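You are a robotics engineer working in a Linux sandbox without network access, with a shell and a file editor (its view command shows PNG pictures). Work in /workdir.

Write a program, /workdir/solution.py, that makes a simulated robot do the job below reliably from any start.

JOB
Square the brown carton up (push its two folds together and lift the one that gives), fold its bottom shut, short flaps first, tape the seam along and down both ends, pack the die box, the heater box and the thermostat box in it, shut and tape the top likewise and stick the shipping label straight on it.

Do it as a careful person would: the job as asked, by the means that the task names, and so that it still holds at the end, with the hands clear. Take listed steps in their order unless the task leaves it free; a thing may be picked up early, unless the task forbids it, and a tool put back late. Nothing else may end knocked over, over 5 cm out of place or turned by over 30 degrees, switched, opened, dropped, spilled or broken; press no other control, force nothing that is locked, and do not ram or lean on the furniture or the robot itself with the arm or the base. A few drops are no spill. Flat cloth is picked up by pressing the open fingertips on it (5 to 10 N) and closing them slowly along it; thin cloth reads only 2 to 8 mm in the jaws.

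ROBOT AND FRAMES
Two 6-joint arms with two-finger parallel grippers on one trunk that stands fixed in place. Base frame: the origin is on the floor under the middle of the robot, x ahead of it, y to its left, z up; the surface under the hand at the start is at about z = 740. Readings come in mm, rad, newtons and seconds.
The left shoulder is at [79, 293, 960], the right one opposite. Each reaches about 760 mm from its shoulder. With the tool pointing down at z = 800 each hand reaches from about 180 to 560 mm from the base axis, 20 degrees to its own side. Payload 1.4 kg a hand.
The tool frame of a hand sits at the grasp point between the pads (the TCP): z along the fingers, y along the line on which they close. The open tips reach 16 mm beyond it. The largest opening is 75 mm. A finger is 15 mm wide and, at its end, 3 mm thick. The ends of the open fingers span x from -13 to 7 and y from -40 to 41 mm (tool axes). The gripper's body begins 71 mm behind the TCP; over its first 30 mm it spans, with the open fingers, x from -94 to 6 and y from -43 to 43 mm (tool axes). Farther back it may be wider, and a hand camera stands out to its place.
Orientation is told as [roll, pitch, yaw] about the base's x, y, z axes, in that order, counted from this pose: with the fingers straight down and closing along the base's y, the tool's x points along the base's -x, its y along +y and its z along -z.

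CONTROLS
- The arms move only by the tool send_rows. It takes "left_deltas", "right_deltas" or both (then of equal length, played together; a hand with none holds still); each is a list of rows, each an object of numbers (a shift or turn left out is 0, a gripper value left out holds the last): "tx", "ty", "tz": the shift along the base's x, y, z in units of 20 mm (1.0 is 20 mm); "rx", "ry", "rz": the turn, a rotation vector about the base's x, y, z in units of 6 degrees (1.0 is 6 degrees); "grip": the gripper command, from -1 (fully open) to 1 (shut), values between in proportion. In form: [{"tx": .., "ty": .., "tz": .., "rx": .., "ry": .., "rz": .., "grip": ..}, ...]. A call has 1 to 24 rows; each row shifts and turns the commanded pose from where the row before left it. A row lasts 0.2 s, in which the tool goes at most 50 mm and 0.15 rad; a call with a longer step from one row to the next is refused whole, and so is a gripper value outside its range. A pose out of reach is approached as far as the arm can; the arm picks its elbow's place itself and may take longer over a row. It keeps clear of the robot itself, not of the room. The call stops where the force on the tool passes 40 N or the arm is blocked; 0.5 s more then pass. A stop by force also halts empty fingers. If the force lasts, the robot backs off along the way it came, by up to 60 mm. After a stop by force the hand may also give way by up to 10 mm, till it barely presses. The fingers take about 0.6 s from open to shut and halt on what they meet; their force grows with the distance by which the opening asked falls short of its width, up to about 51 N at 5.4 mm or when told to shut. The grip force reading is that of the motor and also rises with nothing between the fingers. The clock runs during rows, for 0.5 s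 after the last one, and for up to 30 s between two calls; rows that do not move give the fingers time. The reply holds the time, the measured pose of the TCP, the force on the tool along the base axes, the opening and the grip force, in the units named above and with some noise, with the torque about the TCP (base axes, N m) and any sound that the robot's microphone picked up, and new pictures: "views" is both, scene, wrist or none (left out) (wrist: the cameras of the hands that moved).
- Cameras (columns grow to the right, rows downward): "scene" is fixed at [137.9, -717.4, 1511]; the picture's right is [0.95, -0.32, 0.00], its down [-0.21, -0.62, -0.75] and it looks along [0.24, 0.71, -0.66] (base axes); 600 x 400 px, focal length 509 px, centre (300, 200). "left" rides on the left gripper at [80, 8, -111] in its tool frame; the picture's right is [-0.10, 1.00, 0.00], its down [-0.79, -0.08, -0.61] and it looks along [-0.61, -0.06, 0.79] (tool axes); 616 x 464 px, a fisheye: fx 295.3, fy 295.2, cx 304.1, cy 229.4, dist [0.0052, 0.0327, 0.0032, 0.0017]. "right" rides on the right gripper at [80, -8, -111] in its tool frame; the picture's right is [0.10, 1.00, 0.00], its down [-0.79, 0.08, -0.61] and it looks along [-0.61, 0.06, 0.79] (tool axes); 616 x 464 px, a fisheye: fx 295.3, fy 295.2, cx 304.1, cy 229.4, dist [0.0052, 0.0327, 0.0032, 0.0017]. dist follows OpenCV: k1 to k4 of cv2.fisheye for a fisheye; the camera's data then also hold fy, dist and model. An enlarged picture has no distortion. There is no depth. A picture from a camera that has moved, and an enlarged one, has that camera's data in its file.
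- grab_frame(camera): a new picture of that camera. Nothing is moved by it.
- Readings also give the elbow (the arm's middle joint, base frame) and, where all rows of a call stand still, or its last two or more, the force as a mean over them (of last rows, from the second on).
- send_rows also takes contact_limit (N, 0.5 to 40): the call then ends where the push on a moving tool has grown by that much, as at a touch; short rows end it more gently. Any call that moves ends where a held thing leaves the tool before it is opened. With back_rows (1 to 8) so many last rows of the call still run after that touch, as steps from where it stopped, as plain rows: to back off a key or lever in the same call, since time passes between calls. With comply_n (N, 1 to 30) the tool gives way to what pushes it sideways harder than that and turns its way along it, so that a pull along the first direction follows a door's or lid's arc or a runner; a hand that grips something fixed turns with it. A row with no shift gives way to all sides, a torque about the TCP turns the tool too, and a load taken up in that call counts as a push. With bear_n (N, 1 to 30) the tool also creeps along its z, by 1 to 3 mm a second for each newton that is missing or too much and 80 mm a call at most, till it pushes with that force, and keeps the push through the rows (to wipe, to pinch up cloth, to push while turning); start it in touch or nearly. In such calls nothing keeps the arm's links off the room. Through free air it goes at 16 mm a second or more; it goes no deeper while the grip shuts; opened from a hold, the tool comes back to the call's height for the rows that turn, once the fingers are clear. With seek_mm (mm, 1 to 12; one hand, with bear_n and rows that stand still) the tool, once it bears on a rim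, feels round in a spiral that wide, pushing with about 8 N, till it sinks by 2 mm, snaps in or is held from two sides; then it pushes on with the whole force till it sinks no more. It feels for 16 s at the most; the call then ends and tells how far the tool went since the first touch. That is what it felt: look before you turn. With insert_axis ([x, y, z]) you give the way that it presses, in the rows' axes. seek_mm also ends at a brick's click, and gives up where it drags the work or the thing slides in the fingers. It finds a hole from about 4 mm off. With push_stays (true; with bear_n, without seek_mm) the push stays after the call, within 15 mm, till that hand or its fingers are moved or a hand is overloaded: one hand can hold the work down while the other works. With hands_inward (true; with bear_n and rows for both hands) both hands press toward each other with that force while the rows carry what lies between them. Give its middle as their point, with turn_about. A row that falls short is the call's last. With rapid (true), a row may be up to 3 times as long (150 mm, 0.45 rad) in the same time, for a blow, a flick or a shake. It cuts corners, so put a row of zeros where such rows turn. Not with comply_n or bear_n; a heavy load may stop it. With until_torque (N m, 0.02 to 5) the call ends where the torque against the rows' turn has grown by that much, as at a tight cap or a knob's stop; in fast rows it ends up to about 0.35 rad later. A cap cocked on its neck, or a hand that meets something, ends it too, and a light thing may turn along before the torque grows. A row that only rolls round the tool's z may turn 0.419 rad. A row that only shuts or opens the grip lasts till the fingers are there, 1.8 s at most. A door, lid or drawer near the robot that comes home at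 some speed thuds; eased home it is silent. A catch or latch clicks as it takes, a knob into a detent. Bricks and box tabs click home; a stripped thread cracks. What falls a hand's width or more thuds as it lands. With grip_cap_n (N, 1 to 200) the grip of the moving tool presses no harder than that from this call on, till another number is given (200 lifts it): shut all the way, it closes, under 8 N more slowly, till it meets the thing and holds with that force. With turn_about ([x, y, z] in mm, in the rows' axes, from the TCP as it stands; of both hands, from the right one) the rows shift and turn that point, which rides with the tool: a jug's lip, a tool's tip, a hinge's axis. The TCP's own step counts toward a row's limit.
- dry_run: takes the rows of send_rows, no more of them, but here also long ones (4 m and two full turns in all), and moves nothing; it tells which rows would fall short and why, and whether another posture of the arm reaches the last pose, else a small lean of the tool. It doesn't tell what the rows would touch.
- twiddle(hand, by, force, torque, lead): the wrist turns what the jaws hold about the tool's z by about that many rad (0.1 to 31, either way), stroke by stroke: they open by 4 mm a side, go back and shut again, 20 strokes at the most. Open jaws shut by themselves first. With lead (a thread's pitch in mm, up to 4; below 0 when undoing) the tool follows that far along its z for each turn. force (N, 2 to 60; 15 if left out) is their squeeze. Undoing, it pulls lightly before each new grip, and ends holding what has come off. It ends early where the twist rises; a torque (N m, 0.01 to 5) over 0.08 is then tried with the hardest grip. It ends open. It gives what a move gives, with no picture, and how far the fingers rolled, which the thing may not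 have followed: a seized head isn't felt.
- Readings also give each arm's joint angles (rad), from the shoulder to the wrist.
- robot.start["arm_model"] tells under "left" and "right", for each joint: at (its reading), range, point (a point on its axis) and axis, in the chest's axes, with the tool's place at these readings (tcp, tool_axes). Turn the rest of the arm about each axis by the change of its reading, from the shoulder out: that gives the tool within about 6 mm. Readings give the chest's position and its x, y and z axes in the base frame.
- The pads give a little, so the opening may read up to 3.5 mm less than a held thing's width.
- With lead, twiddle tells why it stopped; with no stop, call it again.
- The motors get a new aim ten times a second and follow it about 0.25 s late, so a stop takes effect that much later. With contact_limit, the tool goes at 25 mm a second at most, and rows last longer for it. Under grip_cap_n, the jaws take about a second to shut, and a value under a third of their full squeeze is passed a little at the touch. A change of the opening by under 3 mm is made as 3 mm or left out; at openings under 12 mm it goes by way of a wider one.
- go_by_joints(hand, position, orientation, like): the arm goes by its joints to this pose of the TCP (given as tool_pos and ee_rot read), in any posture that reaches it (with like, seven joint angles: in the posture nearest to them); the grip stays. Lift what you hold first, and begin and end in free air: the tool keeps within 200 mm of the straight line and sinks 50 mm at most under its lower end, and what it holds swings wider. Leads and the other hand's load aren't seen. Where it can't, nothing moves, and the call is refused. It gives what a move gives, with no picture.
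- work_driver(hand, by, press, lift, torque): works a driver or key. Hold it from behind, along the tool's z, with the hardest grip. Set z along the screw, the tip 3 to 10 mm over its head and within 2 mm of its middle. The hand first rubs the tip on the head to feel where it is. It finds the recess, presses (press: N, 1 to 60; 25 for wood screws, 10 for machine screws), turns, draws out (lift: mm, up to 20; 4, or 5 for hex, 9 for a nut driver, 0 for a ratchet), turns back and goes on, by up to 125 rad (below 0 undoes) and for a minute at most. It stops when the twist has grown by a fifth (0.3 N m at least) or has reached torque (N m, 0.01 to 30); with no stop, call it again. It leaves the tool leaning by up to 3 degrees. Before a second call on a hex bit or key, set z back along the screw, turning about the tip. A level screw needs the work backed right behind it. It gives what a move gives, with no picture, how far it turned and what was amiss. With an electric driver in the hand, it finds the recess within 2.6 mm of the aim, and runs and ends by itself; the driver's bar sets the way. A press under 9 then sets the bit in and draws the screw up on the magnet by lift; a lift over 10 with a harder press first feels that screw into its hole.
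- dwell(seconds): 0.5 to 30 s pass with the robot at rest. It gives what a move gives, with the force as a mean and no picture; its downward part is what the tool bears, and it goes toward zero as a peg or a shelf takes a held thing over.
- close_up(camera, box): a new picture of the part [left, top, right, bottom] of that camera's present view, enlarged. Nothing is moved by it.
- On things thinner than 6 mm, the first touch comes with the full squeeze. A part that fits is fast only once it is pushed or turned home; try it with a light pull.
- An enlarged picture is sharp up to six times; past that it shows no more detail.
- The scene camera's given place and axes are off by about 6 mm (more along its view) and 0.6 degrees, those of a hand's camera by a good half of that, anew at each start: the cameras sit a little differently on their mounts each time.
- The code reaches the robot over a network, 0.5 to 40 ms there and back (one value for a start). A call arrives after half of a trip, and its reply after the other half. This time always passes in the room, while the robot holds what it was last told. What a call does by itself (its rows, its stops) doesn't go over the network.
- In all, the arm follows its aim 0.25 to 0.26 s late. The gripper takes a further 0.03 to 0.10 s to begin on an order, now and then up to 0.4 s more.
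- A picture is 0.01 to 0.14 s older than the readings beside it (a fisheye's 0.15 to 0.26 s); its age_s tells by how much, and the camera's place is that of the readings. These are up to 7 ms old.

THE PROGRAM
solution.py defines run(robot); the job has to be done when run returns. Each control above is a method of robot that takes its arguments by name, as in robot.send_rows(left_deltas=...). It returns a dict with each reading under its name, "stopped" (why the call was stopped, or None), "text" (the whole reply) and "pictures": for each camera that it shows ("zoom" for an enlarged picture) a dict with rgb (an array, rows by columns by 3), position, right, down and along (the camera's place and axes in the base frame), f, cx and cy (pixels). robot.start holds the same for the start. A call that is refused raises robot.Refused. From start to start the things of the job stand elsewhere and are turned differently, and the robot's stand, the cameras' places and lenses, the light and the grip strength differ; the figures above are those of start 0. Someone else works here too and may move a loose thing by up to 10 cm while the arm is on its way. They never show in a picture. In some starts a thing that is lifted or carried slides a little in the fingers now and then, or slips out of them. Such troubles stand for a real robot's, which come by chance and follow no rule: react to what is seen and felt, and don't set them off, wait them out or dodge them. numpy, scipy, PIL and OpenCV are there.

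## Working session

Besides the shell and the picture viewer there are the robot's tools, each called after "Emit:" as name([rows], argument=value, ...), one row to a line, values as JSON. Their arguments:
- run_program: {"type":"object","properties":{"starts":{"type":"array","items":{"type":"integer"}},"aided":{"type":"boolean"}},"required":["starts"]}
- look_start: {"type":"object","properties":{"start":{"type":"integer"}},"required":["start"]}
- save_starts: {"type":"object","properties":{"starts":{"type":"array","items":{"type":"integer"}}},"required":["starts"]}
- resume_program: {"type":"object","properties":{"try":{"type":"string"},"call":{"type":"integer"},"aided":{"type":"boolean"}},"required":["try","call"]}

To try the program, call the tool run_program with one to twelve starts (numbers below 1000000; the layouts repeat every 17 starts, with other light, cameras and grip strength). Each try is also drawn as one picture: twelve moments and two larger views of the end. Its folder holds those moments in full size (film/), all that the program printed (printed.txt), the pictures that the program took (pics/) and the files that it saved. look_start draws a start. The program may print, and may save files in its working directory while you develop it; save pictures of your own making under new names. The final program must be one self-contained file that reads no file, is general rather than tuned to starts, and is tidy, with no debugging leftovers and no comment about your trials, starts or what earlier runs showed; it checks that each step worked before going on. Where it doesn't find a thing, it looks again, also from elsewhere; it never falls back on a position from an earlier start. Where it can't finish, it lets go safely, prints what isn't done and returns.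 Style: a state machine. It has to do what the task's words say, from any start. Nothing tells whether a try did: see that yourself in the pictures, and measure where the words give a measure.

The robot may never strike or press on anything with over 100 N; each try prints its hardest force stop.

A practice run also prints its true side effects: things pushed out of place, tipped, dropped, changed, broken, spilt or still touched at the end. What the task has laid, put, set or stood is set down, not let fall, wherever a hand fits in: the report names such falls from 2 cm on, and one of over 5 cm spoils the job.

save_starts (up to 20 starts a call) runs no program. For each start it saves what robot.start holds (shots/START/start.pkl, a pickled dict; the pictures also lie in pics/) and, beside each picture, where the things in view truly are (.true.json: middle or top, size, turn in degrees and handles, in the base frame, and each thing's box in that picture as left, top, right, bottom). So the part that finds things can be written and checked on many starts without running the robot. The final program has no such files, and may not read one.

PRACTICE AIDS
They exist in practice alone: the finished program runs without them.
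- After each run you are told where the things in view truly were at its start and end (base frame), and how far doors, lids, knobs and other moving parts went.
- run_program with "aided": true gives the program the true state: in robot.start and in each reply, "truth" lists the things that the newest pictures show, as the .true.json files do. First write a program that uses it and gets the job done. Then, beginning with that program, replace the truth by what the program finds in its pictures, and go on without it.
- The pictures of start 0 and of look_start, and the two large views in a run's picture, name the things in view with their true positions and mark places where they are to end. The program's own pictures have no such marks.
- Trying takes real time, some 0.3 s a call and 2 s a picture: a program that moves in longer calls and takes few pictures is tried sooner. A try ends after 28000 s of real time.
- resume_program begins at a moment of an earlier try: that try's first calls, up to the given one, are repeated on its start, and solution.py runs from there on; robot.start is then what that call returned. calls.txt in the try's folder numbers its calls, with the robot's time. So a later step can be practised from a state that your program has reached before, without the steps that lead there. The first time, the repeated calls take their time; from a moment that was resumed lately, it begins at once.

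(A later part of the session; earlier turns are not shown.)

```bash
cd /workdir && cat src/d_space.py
```

```text
# ---------------------------------------------------------------- free space

class Space:
    """Plans the arms' ways among the things that are known."""

    def __init__(self, rig):
        self.rig, self.arm, self.things = rig, rig.arm, {}
        chest = V(*rig.now['chest position'])
        self.body = [Block(chest - 390*EZ, (392, 1100, 600)), Block(chest - 260*EZ, (216, 1000, 600))]
        self.room_parts = [Block((500, 0, TABLE - 200), (2000, 3000, 400))]
        self.random = np.random.default_rng(0)

    @contextlib.contextmanager
    def supposing(self, changes):
        """For a while other things stand in for the named ones; None takes one away."""
        before = self.things
        self.things = {name: thing for name, thing in (before | changes).items() if thing}
        try:
            yield
        finally:
            self.things = before

    def blocks(self, without=()):
        return [block for name, thing in self.things.items() if name not in without for block in thing.blocks()]

    def distance(self, points, without=()):
        """From each point to the nearest thing."""
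        return np.min([block.distance(points) for block in self.blocks(without)], 0)

    def clearance(self, h, q, gap=None, without=(), touching=(), tips=True):
        """Least distance from an arm in these postures to the things, the table and the robot's body.

        The things without are left out; those that it is touching don't count for the fingers, nor does anything for loose tips."""
        centres, radii = self.arm[h].spheres(q, gap)
        body = [Block(block.centre, 2*(block.half + self.rig.berth)) for block in self.body]
        parts = [(body, slice(7 - Arm.LINKS)), (self.blocks([*without, *touching]) + self.room_parts, slice(0 if tips else Arm.TIPS, None)),
                 ([block for name in touching for block in self.things[name].blocks()], slice(Arm.FINGERS, None))]
        return np.min([(block.distance(centres[..., balls, :]) - radii[balls]).min(-1) for blocks, balls in parts for block in blocks], 0)

    def apart(self, left, right, gaps=(None, None)):
        """Least distance between the arms in these postures."""
        (a, ra), (b, rb) = self.arm[LEFT].spheres(left, gaps[0]), self.arm[RIGHT].spheres(right, gaps[1])
        square = dot(a, a)[..., :, None] + dot(b, b)[..., None, :] - 2*a @ np.swapaxes(b, -1, -2)
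        return (np.sqrt(np.maximum(square, 0)) - ra[:, None] - rb).min((-1, -2))

    def room(self, moving, gap=None):
        """Clearance of the moving arms, also from each other."""
        q = {h: moving.get(h, self.arm[h].q) for h in HANDS}
        least = self.apart(q[LEFT], q[RIGHT]) - 25
        for h in moving:
            least = np.minimum(least, self.clearance(h, q[h]))
        return least

    def free(self, start, end, need):
        """Is the straight way by the joints clear? Near its ends less room will do."""
        n = 2 + int(max(np.abs(end[h] - start[h]).max() for h in end)/0.05)
        s = np.linspace(0, 1, n)
        room = self.room({h: start[h] + s[:, None]*(end[h] - start[h]) for h in end})
        steps = np.arange(n)
        return bool((room >= np.minimum(need, np.minimum(room[0] + 3*steps, room[-1] + 3*steps[::-1]) - 2)).all())

    def route(self, h, end):
        """Postures that lead one arm to a posture."""
        arm = self.arm[h]
        start = arm.q
        lifted = np.array([arm.solve(p + up*EZ, R)[0] for p, R in map(arm.pose, (start, end)) for up in (50, 100, 160, 230)])
        for need in (25, 12):
            if self.free({h: start}, {h: end}, need):
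                return [end]
            share = self.random.uniform(size=(600, 1))
            vias = start + share*(end - start) + self.random.normal(size=(600, 6))*0.35*self.random.uniform(0.3, 1.5, (600, 1))
            vias = np.vstack([lifted, sorted(vias, key=lambda q: norm(q - start) + norm(q - end))])
            vias = vias[arm.margin(vias) > 10]
            first, second = [], []
            for via in vias[self.room({h: vias}) > need + 10][:80]:
                there, onward = self.free({h: start}, {h: via}, need), self.free({h: via}, {h: end}, need)
                if there and onward:
                    return [via, end]
                first += [via]*there
                second += [via]*onward
            pairs = sorted(((a, b) for a in first[:12] for b in second[:12]), key=lambda pair: norm(pair[0] - pair[1]))
            for a, b in pairs[:40]:
                if self.free({h: a}, {h: b}, need):
                    return [a, b, end]
        return None

    def travel(self, gaps={}, **ends):
        """Takes the named arms to these postures: together if that is clear, else one by one."""
        ends = {h: q for h, q in ends.items() if np.abs(q - self.arm[h].q).max() > 0.005 or h in gaps}
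        if ends and self.free({h: self.arm[h].q for h in ends}, ends, 25):
            return self.rig.move(**{h: Goal(q=q, gap=gaps.get(h)) for h, q in ends.items()})
        while ends:
            for h in ends:
                way = self.route(h, ends[h]) if self.room({h: ends[h]}) > -15 else None
                if way is not None:
                    self.rig.move(**{h: [Goal(q=q, gap=gaps.get(h)) for q in way]})
                    del ends[h]
                    break
            else:
                raise Trouble(f"no free way for the {' or '.join(ends)} arm")

    def rate(self, h, at, R, point=TIP, **how):
        """How well poses are reached: the lesser of the joints' margin (degrees) and the clearance (mm)."""
        q, margin = self.arm[h].solve(at - R @ point, R)
        return np.minimum(margin, self.clearance(h, q, **how) + 5)

    def approach(self, **goals):
        """Takes the named hands to goals in free air; the jaws shut on the way, but open only there."""
        gaps = {h: goal.gap for h, goal in goals.items() if goal.gap is not None}
        wider = {h: Goal(gap=gaps.pop(h)) for h in list(gaps) if gaps[h] > self.arm[h].gap + 3}
        self.travel(gaps, **{h: self.posture(h, goal.at, goal.R, goal.point) for h, goal in goals.items()})
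        if wider:
            self.rig.move(**wider, hold=1)

    def posture(self, h, at, R, point=TIP):
        q, margin = self.arm[h].solve(at - R @ point, R)
        if margin < -5:
            raise Trouble(f'out of reach for the {h} arm')
        return q

    def hiding(self, h, q, eye, points):
        """The share of these points that an arm hides from a camera."""
        centres, radii = self.arm[h].spheres(q)
        sight, offset = unit(points - eye), centres - eye
        along = offset @ sight.T
        hit = (dot(offset, offset)[..., None] - along**2 < (radii[:, None] + 8)**2) & (along < np.linalg.norm(points - eye, axis=1))
        return hit.any(-2).mean(-1)

    def make_way(self, eye, points, hands=HANDS, berth=0):
        """Takes the arms out of a camera's sight of these points, and at least a berth away from them."""
        ends = {}
        for h in hands:
            arm = self.arm[h]
            turns = (0, 20) if h == LEFT else (-100, -80, -60, -40, -20, 0, 20)
            q = np.radians([(turn, lift, bend, np.clip(pitch - lift - bend, -70, 70), 90, 0) for turn in turns
                            for lift in (-40, -20, 0, 20) for bend in (60, 80, 100, 120) for pitch in (120, 160)])
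            q[:, 5] = np.clip(arm.q[5], -0.8, 0.8)
            q = np.vstack([arm.q, q])
            near = np.linalg.norm((arm.spheres(q)[0] - points.mean(0))*FLAT, axis=-1).min(1) < berth
            cost = np.abs(q - arm.q).max(1) + 12*self.hiding(h, q, eye, points) + 10*near
            ends[h] = q[np.argmin(cost + 20*((self.room({h: q}) < 30) | (arm.margin(q) < 8)))]
        self.travel(**ends)
```

```bash
cd /workdir && sed -n 1,330p src/h_job.py
```

```text
# ---------------------------------------------------------------- the job

def tilted(degrees):
    """Tool axes with x along x and the fingers down, but pointing along x by so much."""
    return frame(V(sind(degrees), 0, -cosd(degrees)), x=EX)


def jaws(along, pitch, side, swivel):
    """Tool axes for pinching a sheet that runs along a level way but dips by pitch; the hand may swivel in the sheet's plane."""
    return frame(cosd(pitch)*along - sind(pitch)*EZ, x=side*cross(EZ, along)) @ rot(EY, swivel)


def squaring_axes(x, h, slant):
    """Tool axes of shut fingers that slant along the flat carton. The left hand leans back from what lies beyond, as far as the trunk lets it."""
    pitch = (h == LEFT)*np.clip((x[0] - 185*cosd(x[2]) - 325)/2, 0, 18)
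    return rz(x[2]) @ rot(EY, slant) @ rz(90) @ rot(EY, -pitch) @ DOWN


def box_grips(box):
    length, width, height = 2*box.form[0].half
    grips = []
    for turn in (0, 180) + (90, 270)*int(length < 70):
        across = length if turn % 180 else width
        for tilt, shift, extra in grid((15, 0, -18, -35, -50), (0, -20, 20) if length > 70 else (0,), (24, 14)):
            grips.append(Grip(rz(turn) @ V(shift, 0, height - 4), rz(turn) @ tilted(tilt), across, min(75, across + extra),
                              14, 0.05*abs(tilt) + 0.1*abs(shift) + 0.5*(24 - min(extra, 75 - across))))
    return grips


def packing_grips(name):
    _, length, width, height = BOXES[name]
    return [Grip(rz(turn) @ V(12*(length > 70), 0, height - 1), rz(turn) @ tilted(15), width, width + extra, 14, 0.5*(24 - extra))
            for turn in (0, 180) for extra in (23, 14)]


def handle_grips(form):
    """Grips on the gun's handle from the side that is up, with the hand clear of the rest of the gun."""
    handle, width = form[0], 32 if gun_roll(form) % 180 else 22
    grips = [Grip(handle.centre + (25 - back)*handle.axes[:, 0] - 4*EZ, rot(EY, -pitch) @ rz(turn) @ DOWN, width, width + 30, 200,
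                  0.1*abs(pitch - 5) + 0.15*back + 0.02*turn) for pitch, turn, back in grid(range(-55, 51, 15), (0, 180), (0, 25, 50))]
    hand, need = Arm.hand_balls(width), 6 if gun_roll(form) else 2
    return [grip for grip in grips if min((part.distance(grip.at + hand[:, :3] @ grip.R.T) - hand[:, 3]).min() for part in form[1:]) > need]


def gun_turned(x, dx, dy, yaw):
    """The gun's state after a shift, and a turn about its roll to this heading."""
    return V(*(V(x[0] + dx, x[1] + dy, 0) + (rz(x[2]) - rz(yaw)) @ GUN[1].centre)[:2], yaw)


TAPING_GRIP = Grip(V(-62, -19, 25), tilted(33), 20, 52, 200)
TIPPING = {0: (0, 0, 0, 0), 90: (38, 0, 15, 0), 180: (266, 12, 2, 270), 270: (322, 0, 4, 0)}
ROLLER = V(141, -50, 29)
SHORT_FOLD = ((-2, 58, 0, 4), (20, 55, 20, 4), (41, 43, 45, 4), (52, 22, 70, 4), (53, 2, 90, 4), (52, -11, 90, 4))
LONG_FOLD = ((-4, 58, 0, 7), (8, 58, 15, 7), (20, 55, 25, 7), (32, 48, 35, 7), (41, 41, 45, 7), (47, 31, 53, 7), (52, 19, 64, 7),
             (53, 4, 90, 6), (53, 2, 90, 9))
PACKING = -137
HAND_RIM = np.vstack([grid(np.linspace(-94, 6, 6), (-43, 43), (-71,)), grid((-94, -44, 6), (-26, 26), (-58,)), grid((-33, 6), (-10, 10), (-22,))])
LANES = {'die box': (1, 42, 44, 16), 'heater box': (1, 40, -21, 2), 'thermostat box': (-1, 65, 3, 7)}


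class Job(Hands):
    """The state machine. Each state looks, acts, checks what came of it and names the next state."""

    TRIES = collections.defaultdict(lambda: 7, square_up=14, ready_gun=14, return_gun=14)
    REMEDIES = {'pack': 'find_box', 'ready_box': 'find_box', 'tape_end': 'ready_gun'}
    STEPS = ('square the carton up', 'fold the bottom shut', 'tape the bottom', 'pack the boxes', 'shut the top', 'tape the top',
             'stick the label on straight')

    def __init__(self, rig):
        super().__init__(rig)
        self.visits, self.troubled = collections.Counter(), False
        self.gun, self.gun_moved = self.things['tape gun'], False
        self.folded = self.taped = 0
        self.fold_height, self.label_hold, self.order, self.done = 6.8, (1, 0), list(LANES), set()

    def step(self, state):
        if self.troubled:
            self.recover()
        return getattr(self, state)()

    def run(self, state='survey'):
        while state != 'end':
            stage = state, self.carton.form.lower_shut, self.folded, self.taped, len(self.packed)
            self.tries = self.visits[stage] = self.visits[stage] + 1
            if self.tries > self.TRIES[state]:
                state = {'return_gun': 'withdraw', 'withdraw': 'end'}.get(state, 'return_gun')
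                continue
            try:
                state = self.step(state)
            except Trouble as why:
                print(f"{state.replace('_', ' ')}: {why}")
                state, self.troubled = why.remedy or self.REMEDIES.get(state, state), True
        left = [step for step in self.STEPS if step not in self.done] + ['put the tape gun back']*self.gun_moved
        print('Not done: ' + ', '.join(left) if left else 'The job is done.')

    def recover(self):
        """Frees the hands, so that a state can begin anew."""
        self.back_off()
        for h, (name, _) in list(self.held.items()):
            self.things[name].forms = fallen_forms(name)
            self.put(h, self.things[name].x)
        self.troubled = False

    def survey(self):
        self.sight.survey()
        self.measure_table()
        return 'ready_gun'

    def measure_table(self):
        """The table reaches at least as far as what stands on it; the room's wall may be right beside that."""
        feet = np.vstack([self.things[name].corners() for name in (*BOXES, 'label feeder')] + [self.carton.place - 70*EX])
        self.feet, self.left_end = feet, max(340, feet[:, 1].max())
        self.space.room_parts.append(Block((500, self.left_end + 290, 1000), (2000, 400, 2000)))

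    def front(self, y):
        """From where on there is table for certain."""
        return np.minimum(330, (self.feet[:, 0] + 0.12*np.abs(self.feet[:, 1] - np.asarray(y)[..., None])).min(-1))

    def best_grip(self, h, name, grips, *states):
        rate = np.min([self.rate_grips(h, name, grips, x) for x in states], 0)
        worth = np.minimum(rate, 15) - [grip.cost for grip in grips] - 100*(rate < 3)
        return grips[np.argmax(worth)], worth.max()

    def drag(self, h, name, spots, grips):
        """Presses the shut fingers on one of these spots of a thing, and slides it toward where one of these grips fits."""
        rig, thing = self.rig, self.things[name]
        balls, shifts = thing.balls(), []
        for shift in grid(range(-75, 76, 25), range(-75, 76, 25), (0,)):
            way = thing.place + balls[:, :3] @ thing.axes.T + np.linspace(0, 1, 5)[:, None, None]*shift
            room, (x, y, _) = (self.space.distance(way, [name]) - balls[:, 3]).min(1), way[-1].T
            on_top = (shift[0] >= 0 or x.min() > self.front(y).max()) and (shift[1]*y.mean() <= 0 or np.abs(y).max() < self.left_end)
            if on_top:
                cost = 0.02*norm(shift) - 0.1*min(room[-1], 40) + 4*max(0, min(room[0], 5) - room.min())
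                shifts.append((self.best_grip(h, name, grips, thing.x + shift)[1] - cost, shift))
        shift, options = max(shifts, key=lambda option: option[0])[1], []
        axes = np.array([frame(V(tand(a), tand(b), -1), x=toward(c)) for a, b, c in grid(*[range(-45, 46, 15)]*2, range(0, 360, 45))])
        for cost, spot in enumerate(thing.place + spots @ thing.axes.T):
            rates = np.min([self.space.rate(h, spot + way, axes, gap=0, tips=False, **{how: [name]})
                            for way, how in ((50*EZ, 'touching'), (0, 'touching'), (shift, 'without'))], 0)
            options += [(min(rate, 15) - 20*R[2, 2] - cost, rate, spot, R) for rate, R in zip(rates, axes)]
        _, rate, spot, R = max(options, key=lambda option: option[0])
        if rate < 0 or not shift.any():
            return False
        self.space.approach(**{h: Goal(spot + 50*EZ, R, 0)})
        self.sight.recheck(name, h)
        rig.move(**{h: Goal(spot + 15*EZ)}, settle=2)
        rig.move(**{h: Goal(spot, push=TOUCH)}, speed=50)
        end = spot - self.press(h, -EZ, 7)*EZ + shift
        rig.move(**{h: Goal(end, push=3*unit(shift) - 7*EZ)}, speed=40)
        thing.x = thing.x + shift
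        rig.move(**{h: [Goal(end + 5*EZ, push=TOUCH), Goal(end + 50*EZ)]}, speed=100)
        return True

    def gun_room(self, x):
        balls = Thing(GUN).balls()
        return (self.space.distance(on_table(x) + balls[:, :3] @ rz(x[2]).T, ['tape gun']) - balls[:, 3]).min()

    def gun_stand(self):
        """Where the gun lies so that the hand can take it from the front, out of the carton's way."""
        home, grips, options = self.gun.x, handle_grips(GUN), []
        roll = self.gun.blocks()[1].centre
        for dx, dy, yaw in grid((0, -30, 30, -60, -90), (0, -35, -70, 30), (45, 39, 58, 70, 82)):
            x = gun_turned(home, dx, dy, yaw)
            reach = min(*(self.rate_grips(RIGHT, 'tape gun', [TAPING_GRIP], x + off)[0] for off in (V(12, -12, 4), V(-12, 12, -4))),
                        max(0, self.best_grip(RIGHT, 'tape gun', grips, home, x)[1] + 8))
            cost = 0.03*(abs(dx) + abs(dy)) + 0.1*max(0, roll[1] + dy + 470) + 0.2*max(0, self.front(x[1]) + 40 - roll[0] - dx)
            options.append((min(self.gun_room(x), 25) + min(reach, 18) - cost, x))
        return max(options, key=lambda option: option[0])[1]

    def move_gun(self, x):
        """One step on the gun's way to lying in this state: it is slid into reach, set down so that it tips over toward its
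        plate, or carried as near as one grip allows."""
        gun, grips, roll = self.gun, handle_grips(self.gun.form), gun_roll(self.gun.form)
        release, rock, lift, after = TIPPING[roll]
        handle, tipped = gun.form[0], gun_form(release, rock)[0]
        tip = tipped.centre + lift*EZ - tipped.axes @ handle.axes.T @ handle.centre, tipped.axes @ handle.axes.T
        rates, ends = self.rate_grips(RIGHT, 'tape gun', grips, gun.x), [grip.moved(*tip) for grip in grips]
        onward, usable, options = handle_grips(gun_form(after)), set(), []
        for dx, dy, turn in grid((0, -40, 40), (0, 40, -40), sorted(range(-160, 181, 20), key=abs)):
            spot, exact = gun_turned(x, dx, dy, x[2] + turn), not (dx or dy or turn or roll)
            room = min(self.gun_room(spot), self.rate_grips(RIGHT, 'tape gun', onward, spot).max(), 15)
            place = 15 if exact else room - 0.04*(abs(dx) + abs(dy)) - 0.06*abs(turn)
            for grip, here, there in zip(grips, rates, self.rate_grips(RIGHT, 'tape gun', ends, spot)):
                usable |= {grip} if there > 5 else set()
                options += [(min(here, there, 15) - grip.cost + place, grip, spot)]*int(min(here, there) > 3)
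            if exact and options:
                break
        if not options:
            tail = handle.centre - 50*handle.axes[:, 0] + 11*EZ
            spots = [tail]*int(tail[2] < 33) + [gun.form[1].centre*FLAT + gun.form[1].corners()[:, 2].max()*EZ]
            expect(usable and any(self.drag(RIGHT, 'tape gun', spot[None], list(usable)) for spot in spots), 'no way to take the tape gun')
            self.gun_moved, gun.forms = True, fallen_forms('tape gun')
            return
        _, grip, spot = max(options, key=lambda option: option[0])
        self.take(RIGHT, 'tape gun', grip)
        grip, way = self.held[RIGHT][1].moved(*tip), V(*(spot - gun.x)[:2], wrap(spot[2] - gun.x[2]))
        self.held[RIGHT], self.gun_moved = ('tape gun', grip), True
        if roll:
            gun.form = gun_form(after)
        elif abs(way[2]) < 75 and all(self.gun_room(gun.x + s*way) > 0 for s in (0.25, 0.5, 0.75)):
            self.rig.move(right=[grip.goal(gun.x + s*way, up=25) for s in (0.5, 1)], speed=100, turn=30)
        self.put(RIGHT, spot)

    def find_gun(self):
        if not self.sight.seek('tape gun'):
            self.gun.forms = fallen_forms('tape gun')
            raise Trouble("can't find the tape gun")

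    def bring_gun(self, x):
        """Tells whether the gun lies on its plate in this state; if it doesn't, it is moved."""
        gun = self.gun
        if gun_roll(gun.form) or max(norm(gun.x[:2] - x[:2])/15, abs(wrap(gun.x[2] - x[2]))/7) > max(1, self.tries/4):
            self.move_gun(x)
            return False
        gun.forms = []
        return True

    def ready_gun(self):
        """Lays the gun ready for taping: at first, and after a mishap."""
        self.find_gun()
        if not self.gun_moved:
            self.gun_home, self.gun_place = self.gun.x.copy(), self.gun_stand()
        if not self.bring_gun(self.gun_place):
            return 'ready_gun'
        return 'check_tape' if self.folded else 'make_room'

    def squaring_room(self, x):
        """Points that the carton and the hands pass while it is squared up."""
        wall = [(-170 - d, v, d + 5) for d in range(0, 101, 20) for v in np.linspace(-121, 121, 9)]
        hands = [u*toward(x[2]) + (HAND_RIM - back*EZ) @ squaring_axes(x, h, slant).T
                 for h, u, slant, back in ((LEFT, -185, -28, 16), (LEFT, -190, -41, 16), (LEFT, -190, -41, 55), (RIGHT, 186, 25, 16))]
        return np.vstack([on_table(x) + np.vstack([wall @ rz(x[2]).T, *hands]), self.sweep([x], [0])])

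    def working_room(self, place):
        """Points that the standing carton passes as it is turned."""
        return on_table(place) + np.array([r*toward(a) + z*EZ for r in (50, 100, 135) for a in range(0, 360, 12) for z in (20, 75)])

    def choose_places(self):
        """Where the carton is squared up, and where it then stands."""
        fixed, yaw = ['carton', *BOXES], self.carton.x[2]
        front = float(self.front(-120))

        def worth(points, enough=20):
            near = np.minimum(self.space.distance(points, ['carton']), 15)
            return 2*min(self.space.distance(points, fixed).min(), enough) + 0.3*np.mean(np.sort(near)[:10]).clip(-20)
        self.bench = max(grid((370, 385, 400, 415), range(-170, -99, 15)),
                         key=lambda p: worth(self.working_room(p)) - 0.1*abs(p[1] + 125) - 0.15*abs(p[0] - max(385, front + 90)))
        base = self.rig.arm[LEFT].base
        self.packing_place = max(((base + r*toward(a))[:2] for r, a in grid((490, 505, 518), np.arange(-55.5, -46, 1.5))),
                                 key=lambda p: worth(self.working_room(p)) - 0.15*abs(p[0] - max(370, front + 70)) - 0.02*norm(p - base[:2]))
        self.flat_place = max(grid(range(325, 441, 15), range(-260, -39, 15), yaw + wrap(V(-90, -98, -82) - yaw)),
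                              key=lambda x: worth(self.squaring_room(x), 28) - 0.4*abs(wrap(x[2] + 90))
                              - 0.04*abs(x[1] + 130) - 0.1*abs(x[0] - 385) - 0.3*max(0, front + 60 - x[0])
                              - 2*max(0, 325 + 185*abs(cosd(x[2])) - x[0]))
        states, sides, _ = self.way_for_carton(self.flat_place, BOXES)
        self.keep_free = np.vstack([self.sweep(states, sides), self.squaring_room(self.flat_place), self.packing_room()])

    def packing_room(self):
        return np.vstack([self.working_room(self.bench), self.working_room(self.packing_place)])

    def rate_packing(self, name, xs, **changes):
        """How well a box in these states can be taken when its turn has come, and the carton stands ready."""
        places, R = np.column_stack([xs[:, :2], np.full(len(xs), TABLE)]), turns(xs[:, 2])
        gone = dict.fromkeys(self.order[:self.order.index(name) + 1])
        with self.space.supposing(changes | gone | {'carton': bulk(V(*self.packing_place, PACKING), (216, 156, 176))}):
            return np.max([np.min([self.space.rate(LEFT, places + R @ (grip.at - back*grip.R[:, 2]), R @ grip.R, TCP, gap=grip.opening)
                                   for back in (0, 35, 70)], 0) for grip in packing_grips(name)], 0)

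    def spots_for(self, name, keep_free, needed):
        """Free places for a box, the handiest first; it can be taken from there for packing at least as well as needed."""
        xs = grid(range(220, 541, 20), np.arange(60, self.left_end, 20), range(0, 180, 15))
        R, part = turns(xs[:, 2]), box_forms(name)[0][0]
        places = np.column_stack([xs[:, :2], np.full(len(xs), TABLE)])
        rim = places[:, None] + (part.centre + grid(np.linspace(-1, 1, 6), (-1, 0, 1), (0,))*part.half) @ np.swapaxes(R, 1, 2)
        room = self.space.distance(rim, [name]).min(1)
        keep = (room > 16) & (rim[..., 1].max(1) < self.left_end) & (rim[..., 0].min(1) > np.maximum(210, self.front(xs[:, 1]) - 10))
        xs, R, places, room = xs[keep], R[keep], places[keep], room[keep]
        aside, reach = part.distance((keep_free - places[:, None]) @ R).min(1), self.rate_packing(name, xs)
        worth = (np.clip(reach, -5, 15) + 0.4*np.minimum(room, 50) + np.minimum(aside, 22)
                 - 0.02*np.linalg.norm(places - self.things[name].place, axis=1))
        return [xs[k] for k in np.argsort(-worth) if reach[k] > needed and aside[k] > 8]

    def move_box(self, name, keep_free, needed):
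        """Sets a box down at a better place, and flat if it lies on its side; tells whether the hand could get it to one."""
        box, options = self.things[name], []
        _, width, height = 2*box.form[0].half
        grips = [grip for grip in box_grips(box) if width > height or grip.width == width]
        rates = self.rate_grips(LEFT, name, grips, box.x)
        if rates.max() < 3:
            return self.drag(LEFT, name, V(0, 0, height) + np.outer((0, -0.35, 0.35, -0.7, 0.7), box.form[0].half*EX), grips)

        def tipped(grip, side):
            """The grip in which a box on its side stands on an edge, and falls flat when it is let go."""
            turn = rot(EX, 58*side)
            return grip.moved(side*(turn @ V(0, width/2, 0) + height/2*EY), turn) if width < height else grip
        ways = [(grip, side, rate) for grip, rate in zip(grips, rates) if rate > 3 for side in (1, -1)[:1 + int(width < height)]]
        earlier = self.order[len(self.packed):self.order.index(name)]
        ends, flat = [tipped(grip, side) for grip, side, _ in ways], box_forms(name)[0]
        for spot in self.spots_for(name, keep_free, needed)[:120]:
            found = [(min(rate, end, 15) - grip.cost, grip, side, x) for x in (spot, spot - V(0, 0, 180))
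                     for (grip, side, rate), end in zip(ways, self.rate_grips(LEFT, name, ends, x)) if end > 3]
            if found and len(options) < 12:
                worth, *how = max(found, key=lambda option: option[0])
                there = {name: bulk(spot, 2*flat[0].half)}
                spared = sum(min(5, self.rate_packing(other, self.things[other].x[None], **there)[0]) for other in earlier)
                options.append((worth + spared - 0.3*len(options) + self.space.random.uniform(0, min(3, self.tries - 1)), *how))
            elif found:
                break
        if options:
            _, grip, side, x = max(options, key=lambda option: option[0])
            self.take(LEFT, name, grip)
            self.held[LEFT], box.form = (name, tipped(self.held[LEFT][1], side)), flat
            self.put(LEFT, x)
        return bool(options)

    def take_stock(self):
        for name in self.things:
            self.sight.locate(name)
        return 'make_room' if self.carton.flat else 'square_up'

    def make_room(self):
        """Moves the boxes that lie where the carton has to go."""
        self.choose_places()
        for name in self.order:
            if self.things[name].blocks()[0].distance(self.keep_free).min() < 6:
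                self.sight.locate(name)
                if self.move_box(name, self.keep_free, -100):
                    return 'make_room'
        return 'square_up'
```

```bash
cd /workdir && cat src/g_skill.py
```

```text
# ---------------------------------------------------------------- the hands' skills

class Grip:
    """How a thing is held: the TCP and the tool's axes in the thing's own axes, the width between the jaws, and its drawbacks."""

    def __init__(self, at, R, width, opening, squeeze, cost=0.0):
        self.at, self.R, self.width, self.opening, self.squeeze, self.cost = at, R, width, opening, squeeze, cost

    def goal(self, x, up=0.0, back=0.0, **how):
        R = rz(x[2]) @ self.R
        return Goal(on_table(x) + rz(x[2]) @ self.at + up*EZ - back*R[:, 2], R, point=TCP, **how)

    def moved(self, shift, turn=np.eye(3)):
        return Grip(shift + turn @ self.at, turn @ self.R, self.width, self.opening, self.squeeze, self.cost)


class Hands:
    """What the hands can do."""
    SIDES = {LEFT: 0, RIGHT: 180}
    CLAMP_RANGE = -138, -42
    BACKING = (-25, 90), (-20, -16), (-4, -16, 0)
    HOLDING = (36, 90), (36, 62), (37, 30, 2), (38, 16, 6), (38, 2, 12)

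    def __init__(self, rig):
        self.rig, self.space = rig, Space(rig)
        self.sight = Sight(rig, self.space)
        self.things, self.carton = self.sight.things, self.sight.things['carton']
        self.held, self.packed, self.tries = {}, [], 1

    def stand_aside(self, *hands):
        self.space.make_way(self.sight.wide.eye, self.carton.corners(), hands, 270)

    def lean(self, h, slants, spots, later=(), twists=(0, -25, 25)):
        """Axes in which shut fingers best reach these spots (a place and the heading of the push), as for a push along x.

        At the later spots the carton has come along."""
        options = grid(slants, range(-30, 55, 10), twists, (1, -1))
        R = np.array([frame(V(tand(slant), side*tand(pitch), -1), y=-side*EX) @ rz(twist) for slant, pitch, twist, side in options])
        rate = np.min([self.space.rate(h, at, rz(a) @ R, gap=0, tips=False, **{how: ['carton']})
                       for how, places in (('touching', spots), ('without', later)) for at, a in places], 0)
        best = np.argmax(np.minimum(rate, 22) - np.abs(options[:, :3] - V(slants[0], 10, 0)) @ V(0.15, 0.05, 0.08))
        expect(rate[best] > -5*self.tries, f'no room for the {h} hand')
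        return R[best]

    def press(self, h, normal, force, point=TIP):
        """Presses on a face that is about where the hand is meant to be; returns how much farther on it is."""
        start = self.rig.wanted(h, point)[0]
        for _ in range(4):
            self.rig.move(**{h: Goal(push=force*normal, point=point)})
            at = self.rig.wanted(h, point)[0]
            beyond = (self.rig.where(h, point) - at) @ normal
            self.rig.move(**{h: Goal(at + beyond*normal, push=force*normal, point=point)}, speed=60)
            if abs(beyond) < 3:
                break
        return (self.rig.where(h, point) - start) @ normal

    def clamp(self, strides, half, hover, squeeze, planted=None):
        """Takes the carton between the shut fingers of both hands and carries it along paths of middles and headings.

        The flat one is first pushed up to a planted hand, so that the tips on the table get under its thin edge. Before each
        of these strides the hold is checked, and the arms make up for their lag."""
        rig, path = self.rig, sum(strides, [])
        (first, a), (last, b) = path[0], path[-1]
        stops = [(first, a), (first + hover*EZ, a), *path[1:], (last + hover*EZ, b)]
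        R, offset, wide = {}, dict.fromkeys(HANDS, np.zeros(3)), 11 if planted else 20

        def facing(h, c):
            return self.SIDES[h] - 90 + 0.6*(c + 90)
        for h, side in self.SIDES.items():
            spots = [(middle - (half + wide - 4)*toward(c + side), facing(h, c)) for middle, c in stops]
            R[h] = self.lean(h, (12, 20, 4) if planted else (32, 40, 48, 22), spots[:2], spots[2:])

        def goals(middle, c, out, force=None, lift=0, down=0):
            return {h: Goal(middle + offset[h] - (half + out)*toward(c + side), rz(facing(h, c)) @ R[h], 0,
                            None if force is None else force*toward(c + side) + (lift - down*(h == planted))*EZ)
                    for h, side in self.SIDES.items()}

        def go(*steps, **how):
            rig.move(**{h: [goals(*step)[h] for step in steps] for h in HANDS}, **how)

        def check(c):
            span = (rig.where(RIGHT) - rig.where(LEFT)) @ toward(c)
            expect(-25 < span - 2*half < 15, "the carton isn't between the fingers")
        self.space.approach(**goals(first + hover*EZ, a, wide + 6))
        self.sight.recheck('carton', *HANDS)
        go((first + 25*bool(planted)*EZ, a, wide), settle=3)
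        if planted:
            go((first - 6*EZ, a, wide, 0), speed=60)
            offset = {h: (rig.where(h) - first + 0.25*rig.force(h))*EZ + 1.5*(1 - 2*(h == planted))*EZ for h in HANDS}
            back = toward(a + self.SIDES[planted])
            go((first, a, wide, 0, 0, 6), (first - (wide + 4)*back, a, -4, 0, 0, 6), speed=30)
            go((first - wide*back, a, 0, squeeze, 0, 6), speed=30)
        else:
            go((first, a, wide, 0), (first, a, -4, 0), (first, a, 0, squeeze/2), speed=40)
        c = a
        for stride in strides:
            check(c)
            for h in HANDS:
                rig.steer(h, [toward(c), EZ][:1 + bool(planted)])
            steps = [(*stop, 0, squeeze, 0.7*len(self.packed)) for stop in stride]
            go(*steps, *[(last, b, 0, 0)]*(stride is strides[-1]), speed=70, turn=20)
            c = stride[-1][1]
        go((last + 3*EZ, b, wide, 0), speed=60)
        go((last + hover*EZ, b, wide + 6))

    def quarter_turns(self, yaw, turn):
        """Splits a turn of the carton into clampings: for each the side that is taken (0 to 3) and the share of the turn done."""
        steps, done = [], 0.0
        while not steps or abs(turn - done) > 2:
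            headings = wrap(yaw + done + 90*np.arange(4) + 90) - 90
            gains = np.clip(headings + turn - done, *self.CLAMP_RANGE) - headings
            usable = (headings >= self.CLAMP_RANGE[0] - 8) & (headings <= self.CLAMP_RANGE[1] + 8)
            side = int(np.argmin(np.abs(turn - done - gains) + 1000*~usable + 3*(np.arange(4) % 2)))
            done += gains[side]
            steps.append((side, min(1.0, done/turn) if abs(turn) > 2 else 1.0))
        return steps[:-1] + [(steps[-1][0], 1.0)]

    def sweep(self, states, sides):
        """Points that the carton covers in these states, with room for the fingers on these sides."""
        a, b = self.carton.reach()
        sheet = grid(np.linspace(-a, a, int(a/15)), np.linspace(-b, b, int(b/15)), [15] if self.carton.flat else [25, 75])
        fingers = grid((-1, 1), (-15, 0, 15), (45,)) if self.carton.flat else np.zeros((0, 3))
        return np.vstack([on_table(x) + np.vstack([sheet, fingers*V((a, b)[side % 2] + 35, 1, 1) @ rz(90*side).T]) @ rz(x[2]).T
                          for x, side in zip(states, sides)])

    def way_for_carton(self, target, loose=()):
        """The clearest way to a place and heading: its states, the side that is clamped at each, and the least room on it."""
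        start = self.carton.x[:3]
        steps = self.quarter_turns(start[2], target[2] - start[2])
        shares = np.concatenate([np.linspace(a, b, 6) for a, (_, b) in zip([0] + [share for _, share in steps], steps)])
        sides = np.repeat([side for side, _ in steps], 6)
        ways = []
        for bulge in grid((0, -25, 25, -50), (0, -25, 25, -50, 50), (0,)):
            states = start + shares[:, None]*(target - start) + np.sin(math.pi*shares)[:, None]*bulge
            room = np.array([self.space.distance(self.sweep([x], [side]), ['carton', *loose]).min() for x, side in zip(states, sides)])
            ways.append((np.minimum(room, 20).mean() + min(room[1:].min(), 15) - 0.04*norm(bulge), states, room[1:].min()))
            if ways[-1][0] >= 35:
                break
        _, states, room = max(ways, key=lambda way: way[0])
        return states, sides, room

    def shift_carton(self, target, slack=V(15, 15, 5)):
        """Slides the carton to a place and heading; where it has stayed behind the soft arms, they then aim farther."""
        carton, last = self.carton, False
        for attempt in range(7):
            self.sight.locate('carton')
            miss = target - carton.x[:3]
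            if (np.abs(miss) < slack*max(1, attempt/3)).all():
                return
            states, sides, _ = self.way_for_carton(target + last*0.7*np.clip(miss, -12, 12))
            last = len(sides) == 6
            height = TABLE if carton.flat else carton.middle()[2] + 18
            path = [(V(x, y, height), wrap(yaw + 90*sides[0])) for x, y, yaw in states[:6]]
            lifted = [(middle + (11 if carton.flat else 4)*EZ, a) for middle, a in path]
            how = (70, 5 if sides[0] % 2 else 8, RIGHT if sides[0] == 2 else LEFT) if carton.flat else (90, 6)
            strides = [path[:1] + lifted, lifted[-1:], [lifted[-1], path[-1]]] if self.packed else [[path[0], *lifted, path[-1]]]
            self.clamp(strides, carton.reach()[sides[0] % 2] + carton.flat, *how)
            carton.x[:3] = states[5]
        raise Trouble("the carton doesn't go where it should")

    def turn_carton(self, degrees, place=None):
        """Slides the standing carton to its place, with either end toward this heading."""
        yaw = self.carton.x[2]
        self.shift_carton(V(*(self.bench if place is None else place), yaw + wrap(degrees - yaw, 180)))

    def roll_carton(self, before, height, place, form, *others):
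        """Rolls the carton a quarter turn away from the robot, into another form, and sets it down at a place.

        It is lifted by a point on its ends, so far before its middle and at this height, and swings round by its own weight.
        While both ends are open it would shear if it hung free, so then an edge stays on the table."""
        carton = self.carton
        carton.x[2] = a = wrap(carton.x[2] + 90, 180) - 90
        ahead, lying = toward(a + 90), carton.form.lying
        at = carton.place - before*ahead + height*EZ + lying*(height - 72)/tand(carton.x[3])*toward(a)
        beyond = before + (74 if not lying else 52 if carton.form.lower_shut else 121)
        clear, short, early = (18, 10, 0) if form.lower_shut else (8, 24, 25)
        end = on_table(place) + (height - early - (74 if lying else 121))*ahead + (beyond - 1)*EZ
        top = end*FLAT + (TABLE + math.hypot(beyond, height) + clear)*EZ - short*ahead
        path = [(at + s*(top - at), a) for s in np.linspace(0, 1, 4)] + [(top + s*(end - top) + lift*EZ, a) for s, lift in ((0.5, 0), (1, 0), (1, -1))]
        carton.forms = [carton.form, form, *others]
        try:
            self.clamp([path[:4], path[4:]], 104, 100, 5)
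            carton.x[:2], carton.form = place, form
        finally:
            carton.x[3], carton.doubt[3] = 90 if form.lower_shut else carton.x[3], 3 if form.lower_shut else 12
            self.lose_sight((carton.x[:2] + place)/2, (220, 300, 176))

    def lose_sight(self, place, size):
        """Till the carton is seen again, the arms keep out of all the room that it may take up."""
        self.space.things['carton'] = bulk(V(*place[:2], self.carton.x[2]), size)

    def fold(self, flap, path, rest, remedy=None):
        """One hand pushes a flap in about its crease, while the other keeps the carton from sliding; it springs back to rest.

        The path gives the fingertips' way inward and upward from the crease, and the slope and strength of their push.
        Too weak a push would slide down the flap and too strong a one over its edge, so it is suited to the flap on the way.
        The other hand stays behind the far wall; for the last flap it holds the far one down, lest the short ones jam between them."""
        rig, carton, last = self.rig, self.carton, flap == 3
        crease, inward = carton.crease(flap)
        h, a = (LEFT if inward[1] < 0 else RIGHT), heading(inward)
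        across = (carton.LONG, carton.SHORT)[flap > 1] + carton.CARD
        above, before, *way, stay = self.HOLDING if last else self.BACKING

        def spot(d, z, far=False):
            return crease + (across - d if far else d)*inward + z*EZ + 30*far*last*cross(EZ, inward)
        form, carton.form = carton.form, carton.form.folded(120, *range(flap - last, flap + 1))
        try:
            pusher = rz(a) @ self.lean(h, (22, 30, 14), [(spot(*step[:2]), a) for step in [(-25, 90), *path]])
            holder = rz(a + 180) @ self.lean(OTHER[h], (25, 33, 17), [(spot(*step[:2], True), a + 180) for step in (above, stay)])
        finally:
            carton.form = form

        def go(*steps, **how):
            rig.move(**{h: [Goal(spot(d, z), pusher, 0, push) for (d, z, push), _ in steps],
                        OTHER[h]: [Goal(spot(d, z, True), holder, 0, push) for _, (d, z, push) in steps]}, **how)

        def push(step, more=0):
            d, z, slope, force = step
            force = force*np.clip((slope - form.flaps[flap] + 5)/25, 0, 1) + more
            return (d, z, force*(cosd(slope)*inward - sind(slope)*EZ)), (*stay[:2], (0.3*last - 0.7)*force*cosd(slope)*inward - stay[2]*EZ)

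        def behind(step):
            """How far the fingertips are short of their way inward, measured from the other hand."""
            return step[0] + (rig.where(OTHER[h]) - rig.where(h)) @ inward - across + stay[0] - 2
        self.space.approach(**{h: Goal(spot(-25, 90), pusher, 0), OTHER[h]: Goal(spot(*above, True), holder, 0)})
        self.sight.recheck('carton', *HANDS)
        crease = carton.crease(flap)[0]
        go(((-22, 57, None), (*before, None)), settle=3)
        carton.forms = [form.folded(angle, flap) for angle in (rest, 0, rest/2)]
        go(*[((-12, 57, TOUCH), (d, z, -force*EZ)) for d, z, force in (*way, stay)], *map(push, path[:3]), speed=60)
        more = 0
        for done, step in zip(path[2:-3], path[3:-2]):
            more += 0.1*np.clip(behind(done), -15, 15)
            go(push(step, more), speed=60)
        expect(behind(path[-3]) < 27, "the flap doesn't give", remedy)
        go(*map(push, path[-2:]), speed=60, hold=10*(flap > 1))
        expect(norm(rig.lag(h)) < 20 and abs(behind(path[-1])) < 17, "the flap doesn't go down", remedy)
        go(((50, 22, TOUCH), (*(way or [stay])[-1][:2], TOUCH)), ((35, 55, TOUCH), (*before, TOUCH)), speed=80)
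        go(((25, 90, None), (*above, None)))
        carton.form, carton.forms = carton.forms[0], []

    def rate_grips(self, h, name, grips, x):
        """How well a thing in this state can be taken with each grip."""
        at, R = (np.array([getattr(grip, part) for grip in grips]) for part in ('at', 'R'))
        at, R, gaps = on_table(x) + at @ rz(x[2]).T, rz(x[2]) @ R, np.array([grip.opening for grip in grips])
        rate = np.zeros(len(grips))
        for gap in set(gaps):
            k = gaps == gap
            rate[k] = np.min([self.space.rate(h, at[k] - back*R[k, :, 2], R[k], TCP, gap=gap, without=[name]) for back in (0, 35, 70)], 0)
        return rate

    def grasp(self, h, name, grip):
        rig, arm, thing = self.rig, self.rig.arm[h], self.things[name]
        self.space.approach(**{h: grip.goal(thing.x, back=70, gap=grip.opening)})
        self.sight.recheck(name, h)
        rig.move(**{h: grip.goal(thing.x, back=30)}, settle=2)
        rig.move(**{h: grip.goal(thing.x, push=TOUCH)}, speed=80)
        if norm(rig.lag(h, TCP)) > 7:
            rig.steer(h, [], TCP)
            rig.move(**{h: grip.goal(thing.x, push=TOUCH)})
        expect(norm(rig.lag(h, TCP)) < 13, f"the hand doesn't get down to the {name}")
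        rig.move(**{h: Goal(gap=0, push=TOUCH)}, hold=7, cap=grip.squeeze)
        if not -6 < rig.gap(h) - grip.width < 4:
            rig.move(**{h: Goal(gap=grip.opening, push=TOUCH)}, hold=3, cap=200)
            raise Trouble(f"the {name} isn't in the fingers")
        off = grip.R.T @ (thing.axes.T @ (rig.where(h, TCP) - thing.place) - grip.at)
        grip = grip.moved(grip.R @ (off*V(1, 0, 1)))
        balls = thing.balls()
        arm.held = np.column_stack([(balls[:, :3] - grip.at) @ grip.R, balls[:, 3]])
        arm.load = thing.weight, arm.held[:, :3].mean(0)
        self.held[h] = name, grip
        del self.space.things[name]

    def take(self, h, name, grip):
        self.grasp(h, name, grip)
        self.rig.move(**{h: self.held[h][1].goal(self.things[name].x, up=25)}, speed=100)

    def feel_grip(self, h):
        name, grip = self.held[h]
        expect(self.rig.gap(h) > grip.width - 8, f'the {name} has slipped out of the fingers')
        return name, grip

    def check_grip(self, h, form, *cameras):
        """Looks how a held thing sits in the fingers by now."""
        name, grip = self.feel_grip(h)
        tcp, R = self.rig.pose(h)
        axes = R @ grip.R.T
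        seen = self.sight.check_hold(h, form, tcp - axes @ grip.at, axes, (5, 1.5, 5, 0.7, 5, 0.7), *cameras)
        if seen is not None:
            origin, axes = seen
            self.held[h] = name, Grip(axes.T @ (tcp - origin), axes.T @ R, grip.width, grip.opening, grip.squeeze)

    def lower(self, h, goals):
        """Takes what a hand holds down through these goals, till it bears on something; returns how far above the last it is."""
        rig = self.rig
        free = rig.force(h)[2]
        for k, goal in enumerate(goals + goals[-1:]*3):
            if k >= len(goals):
                if rig.lag(h, TCP)[2] < 4:
                    break
                rig.steer(h, [EX, EY], TCP, 0.8)
            rig.move(**{h: goal}, speed=50)
            if rig.force(h)[2] - free > 9 and rig.lag(h, TCP)[2] > 3:
                break
        self.feel_grip(h)
        return (rig.where(h, TCP) - goals[-1].at)[2]

    def let_go(self, h, gap):
        name, _ = self.held.pop(h)
        arm = self.rig.arm[h]
        arm.held, arm.load = np.zeros((0, 4)), None
        self.rig.move(**{h: Goal(gap=gap, push=TOUCH)}, hold=3, cap=200)
        return name

    def put(self, h, x):
        """Sets what a hand holds down on the table."""
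        grip = self.held[h][1]
        self.space.approach(**{h: grip.goal(x, up=42)})
        self.rig.move(**{h: grip.goal(x, up=34)}, settle=3)
        self.lower(h, [grip.goal(x, up=up, push=TOUCH) for up in (20, 8, -2)])
        self.leave(h, x)

    def leave(self, h, x):
        name, grip = self.held[h]
        self.things[name].x, self.space.things[name] = x, self.things[name]
        self.let_go(h, grip.opening)
        self.rig.move(**{h: grip.goal(x, back=70)})

    def back_off(self):
        """Takes both hands off whatever they touch; what they have lost is noted as lying about."""
        for h, (name, grip) in list(self.held.items()):
            if self.rig.gap(h) < grip.width - 8:
                self.space.things[self.let_go(h, grip.opening)] = self.things[name]
                self.things[name].forms = fallen_forms(name)
        goals = {}
        for h in HANDS:
            at, R = self.rig.where(h), self.rig.wanted(h)[1]
            away = unit((at - self.carton.place)*FLAT)
            ways = np.array([at + far*unit(way) for far in (100, 70, 35, 10) for way in (-R[:, 2], EZ - R[:, 2], EZ, EZ + away, EZ - unit(at*EY))])
            q, margin = self.rig.arm[h].solve(ways - R @ TIP, np.array([R]*len(ways)))
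            worth = np.minimum(np.minimum(margin, self.space.room({h: q})), 15) - 0.7*np.arange(len(ways))
            goals[h] = [Goal(at, push=TOUCH), Goal(ways[np.argmax(worth)])]
        self.rig.move(**goals, speed=100)
        self.rig.realign()
```

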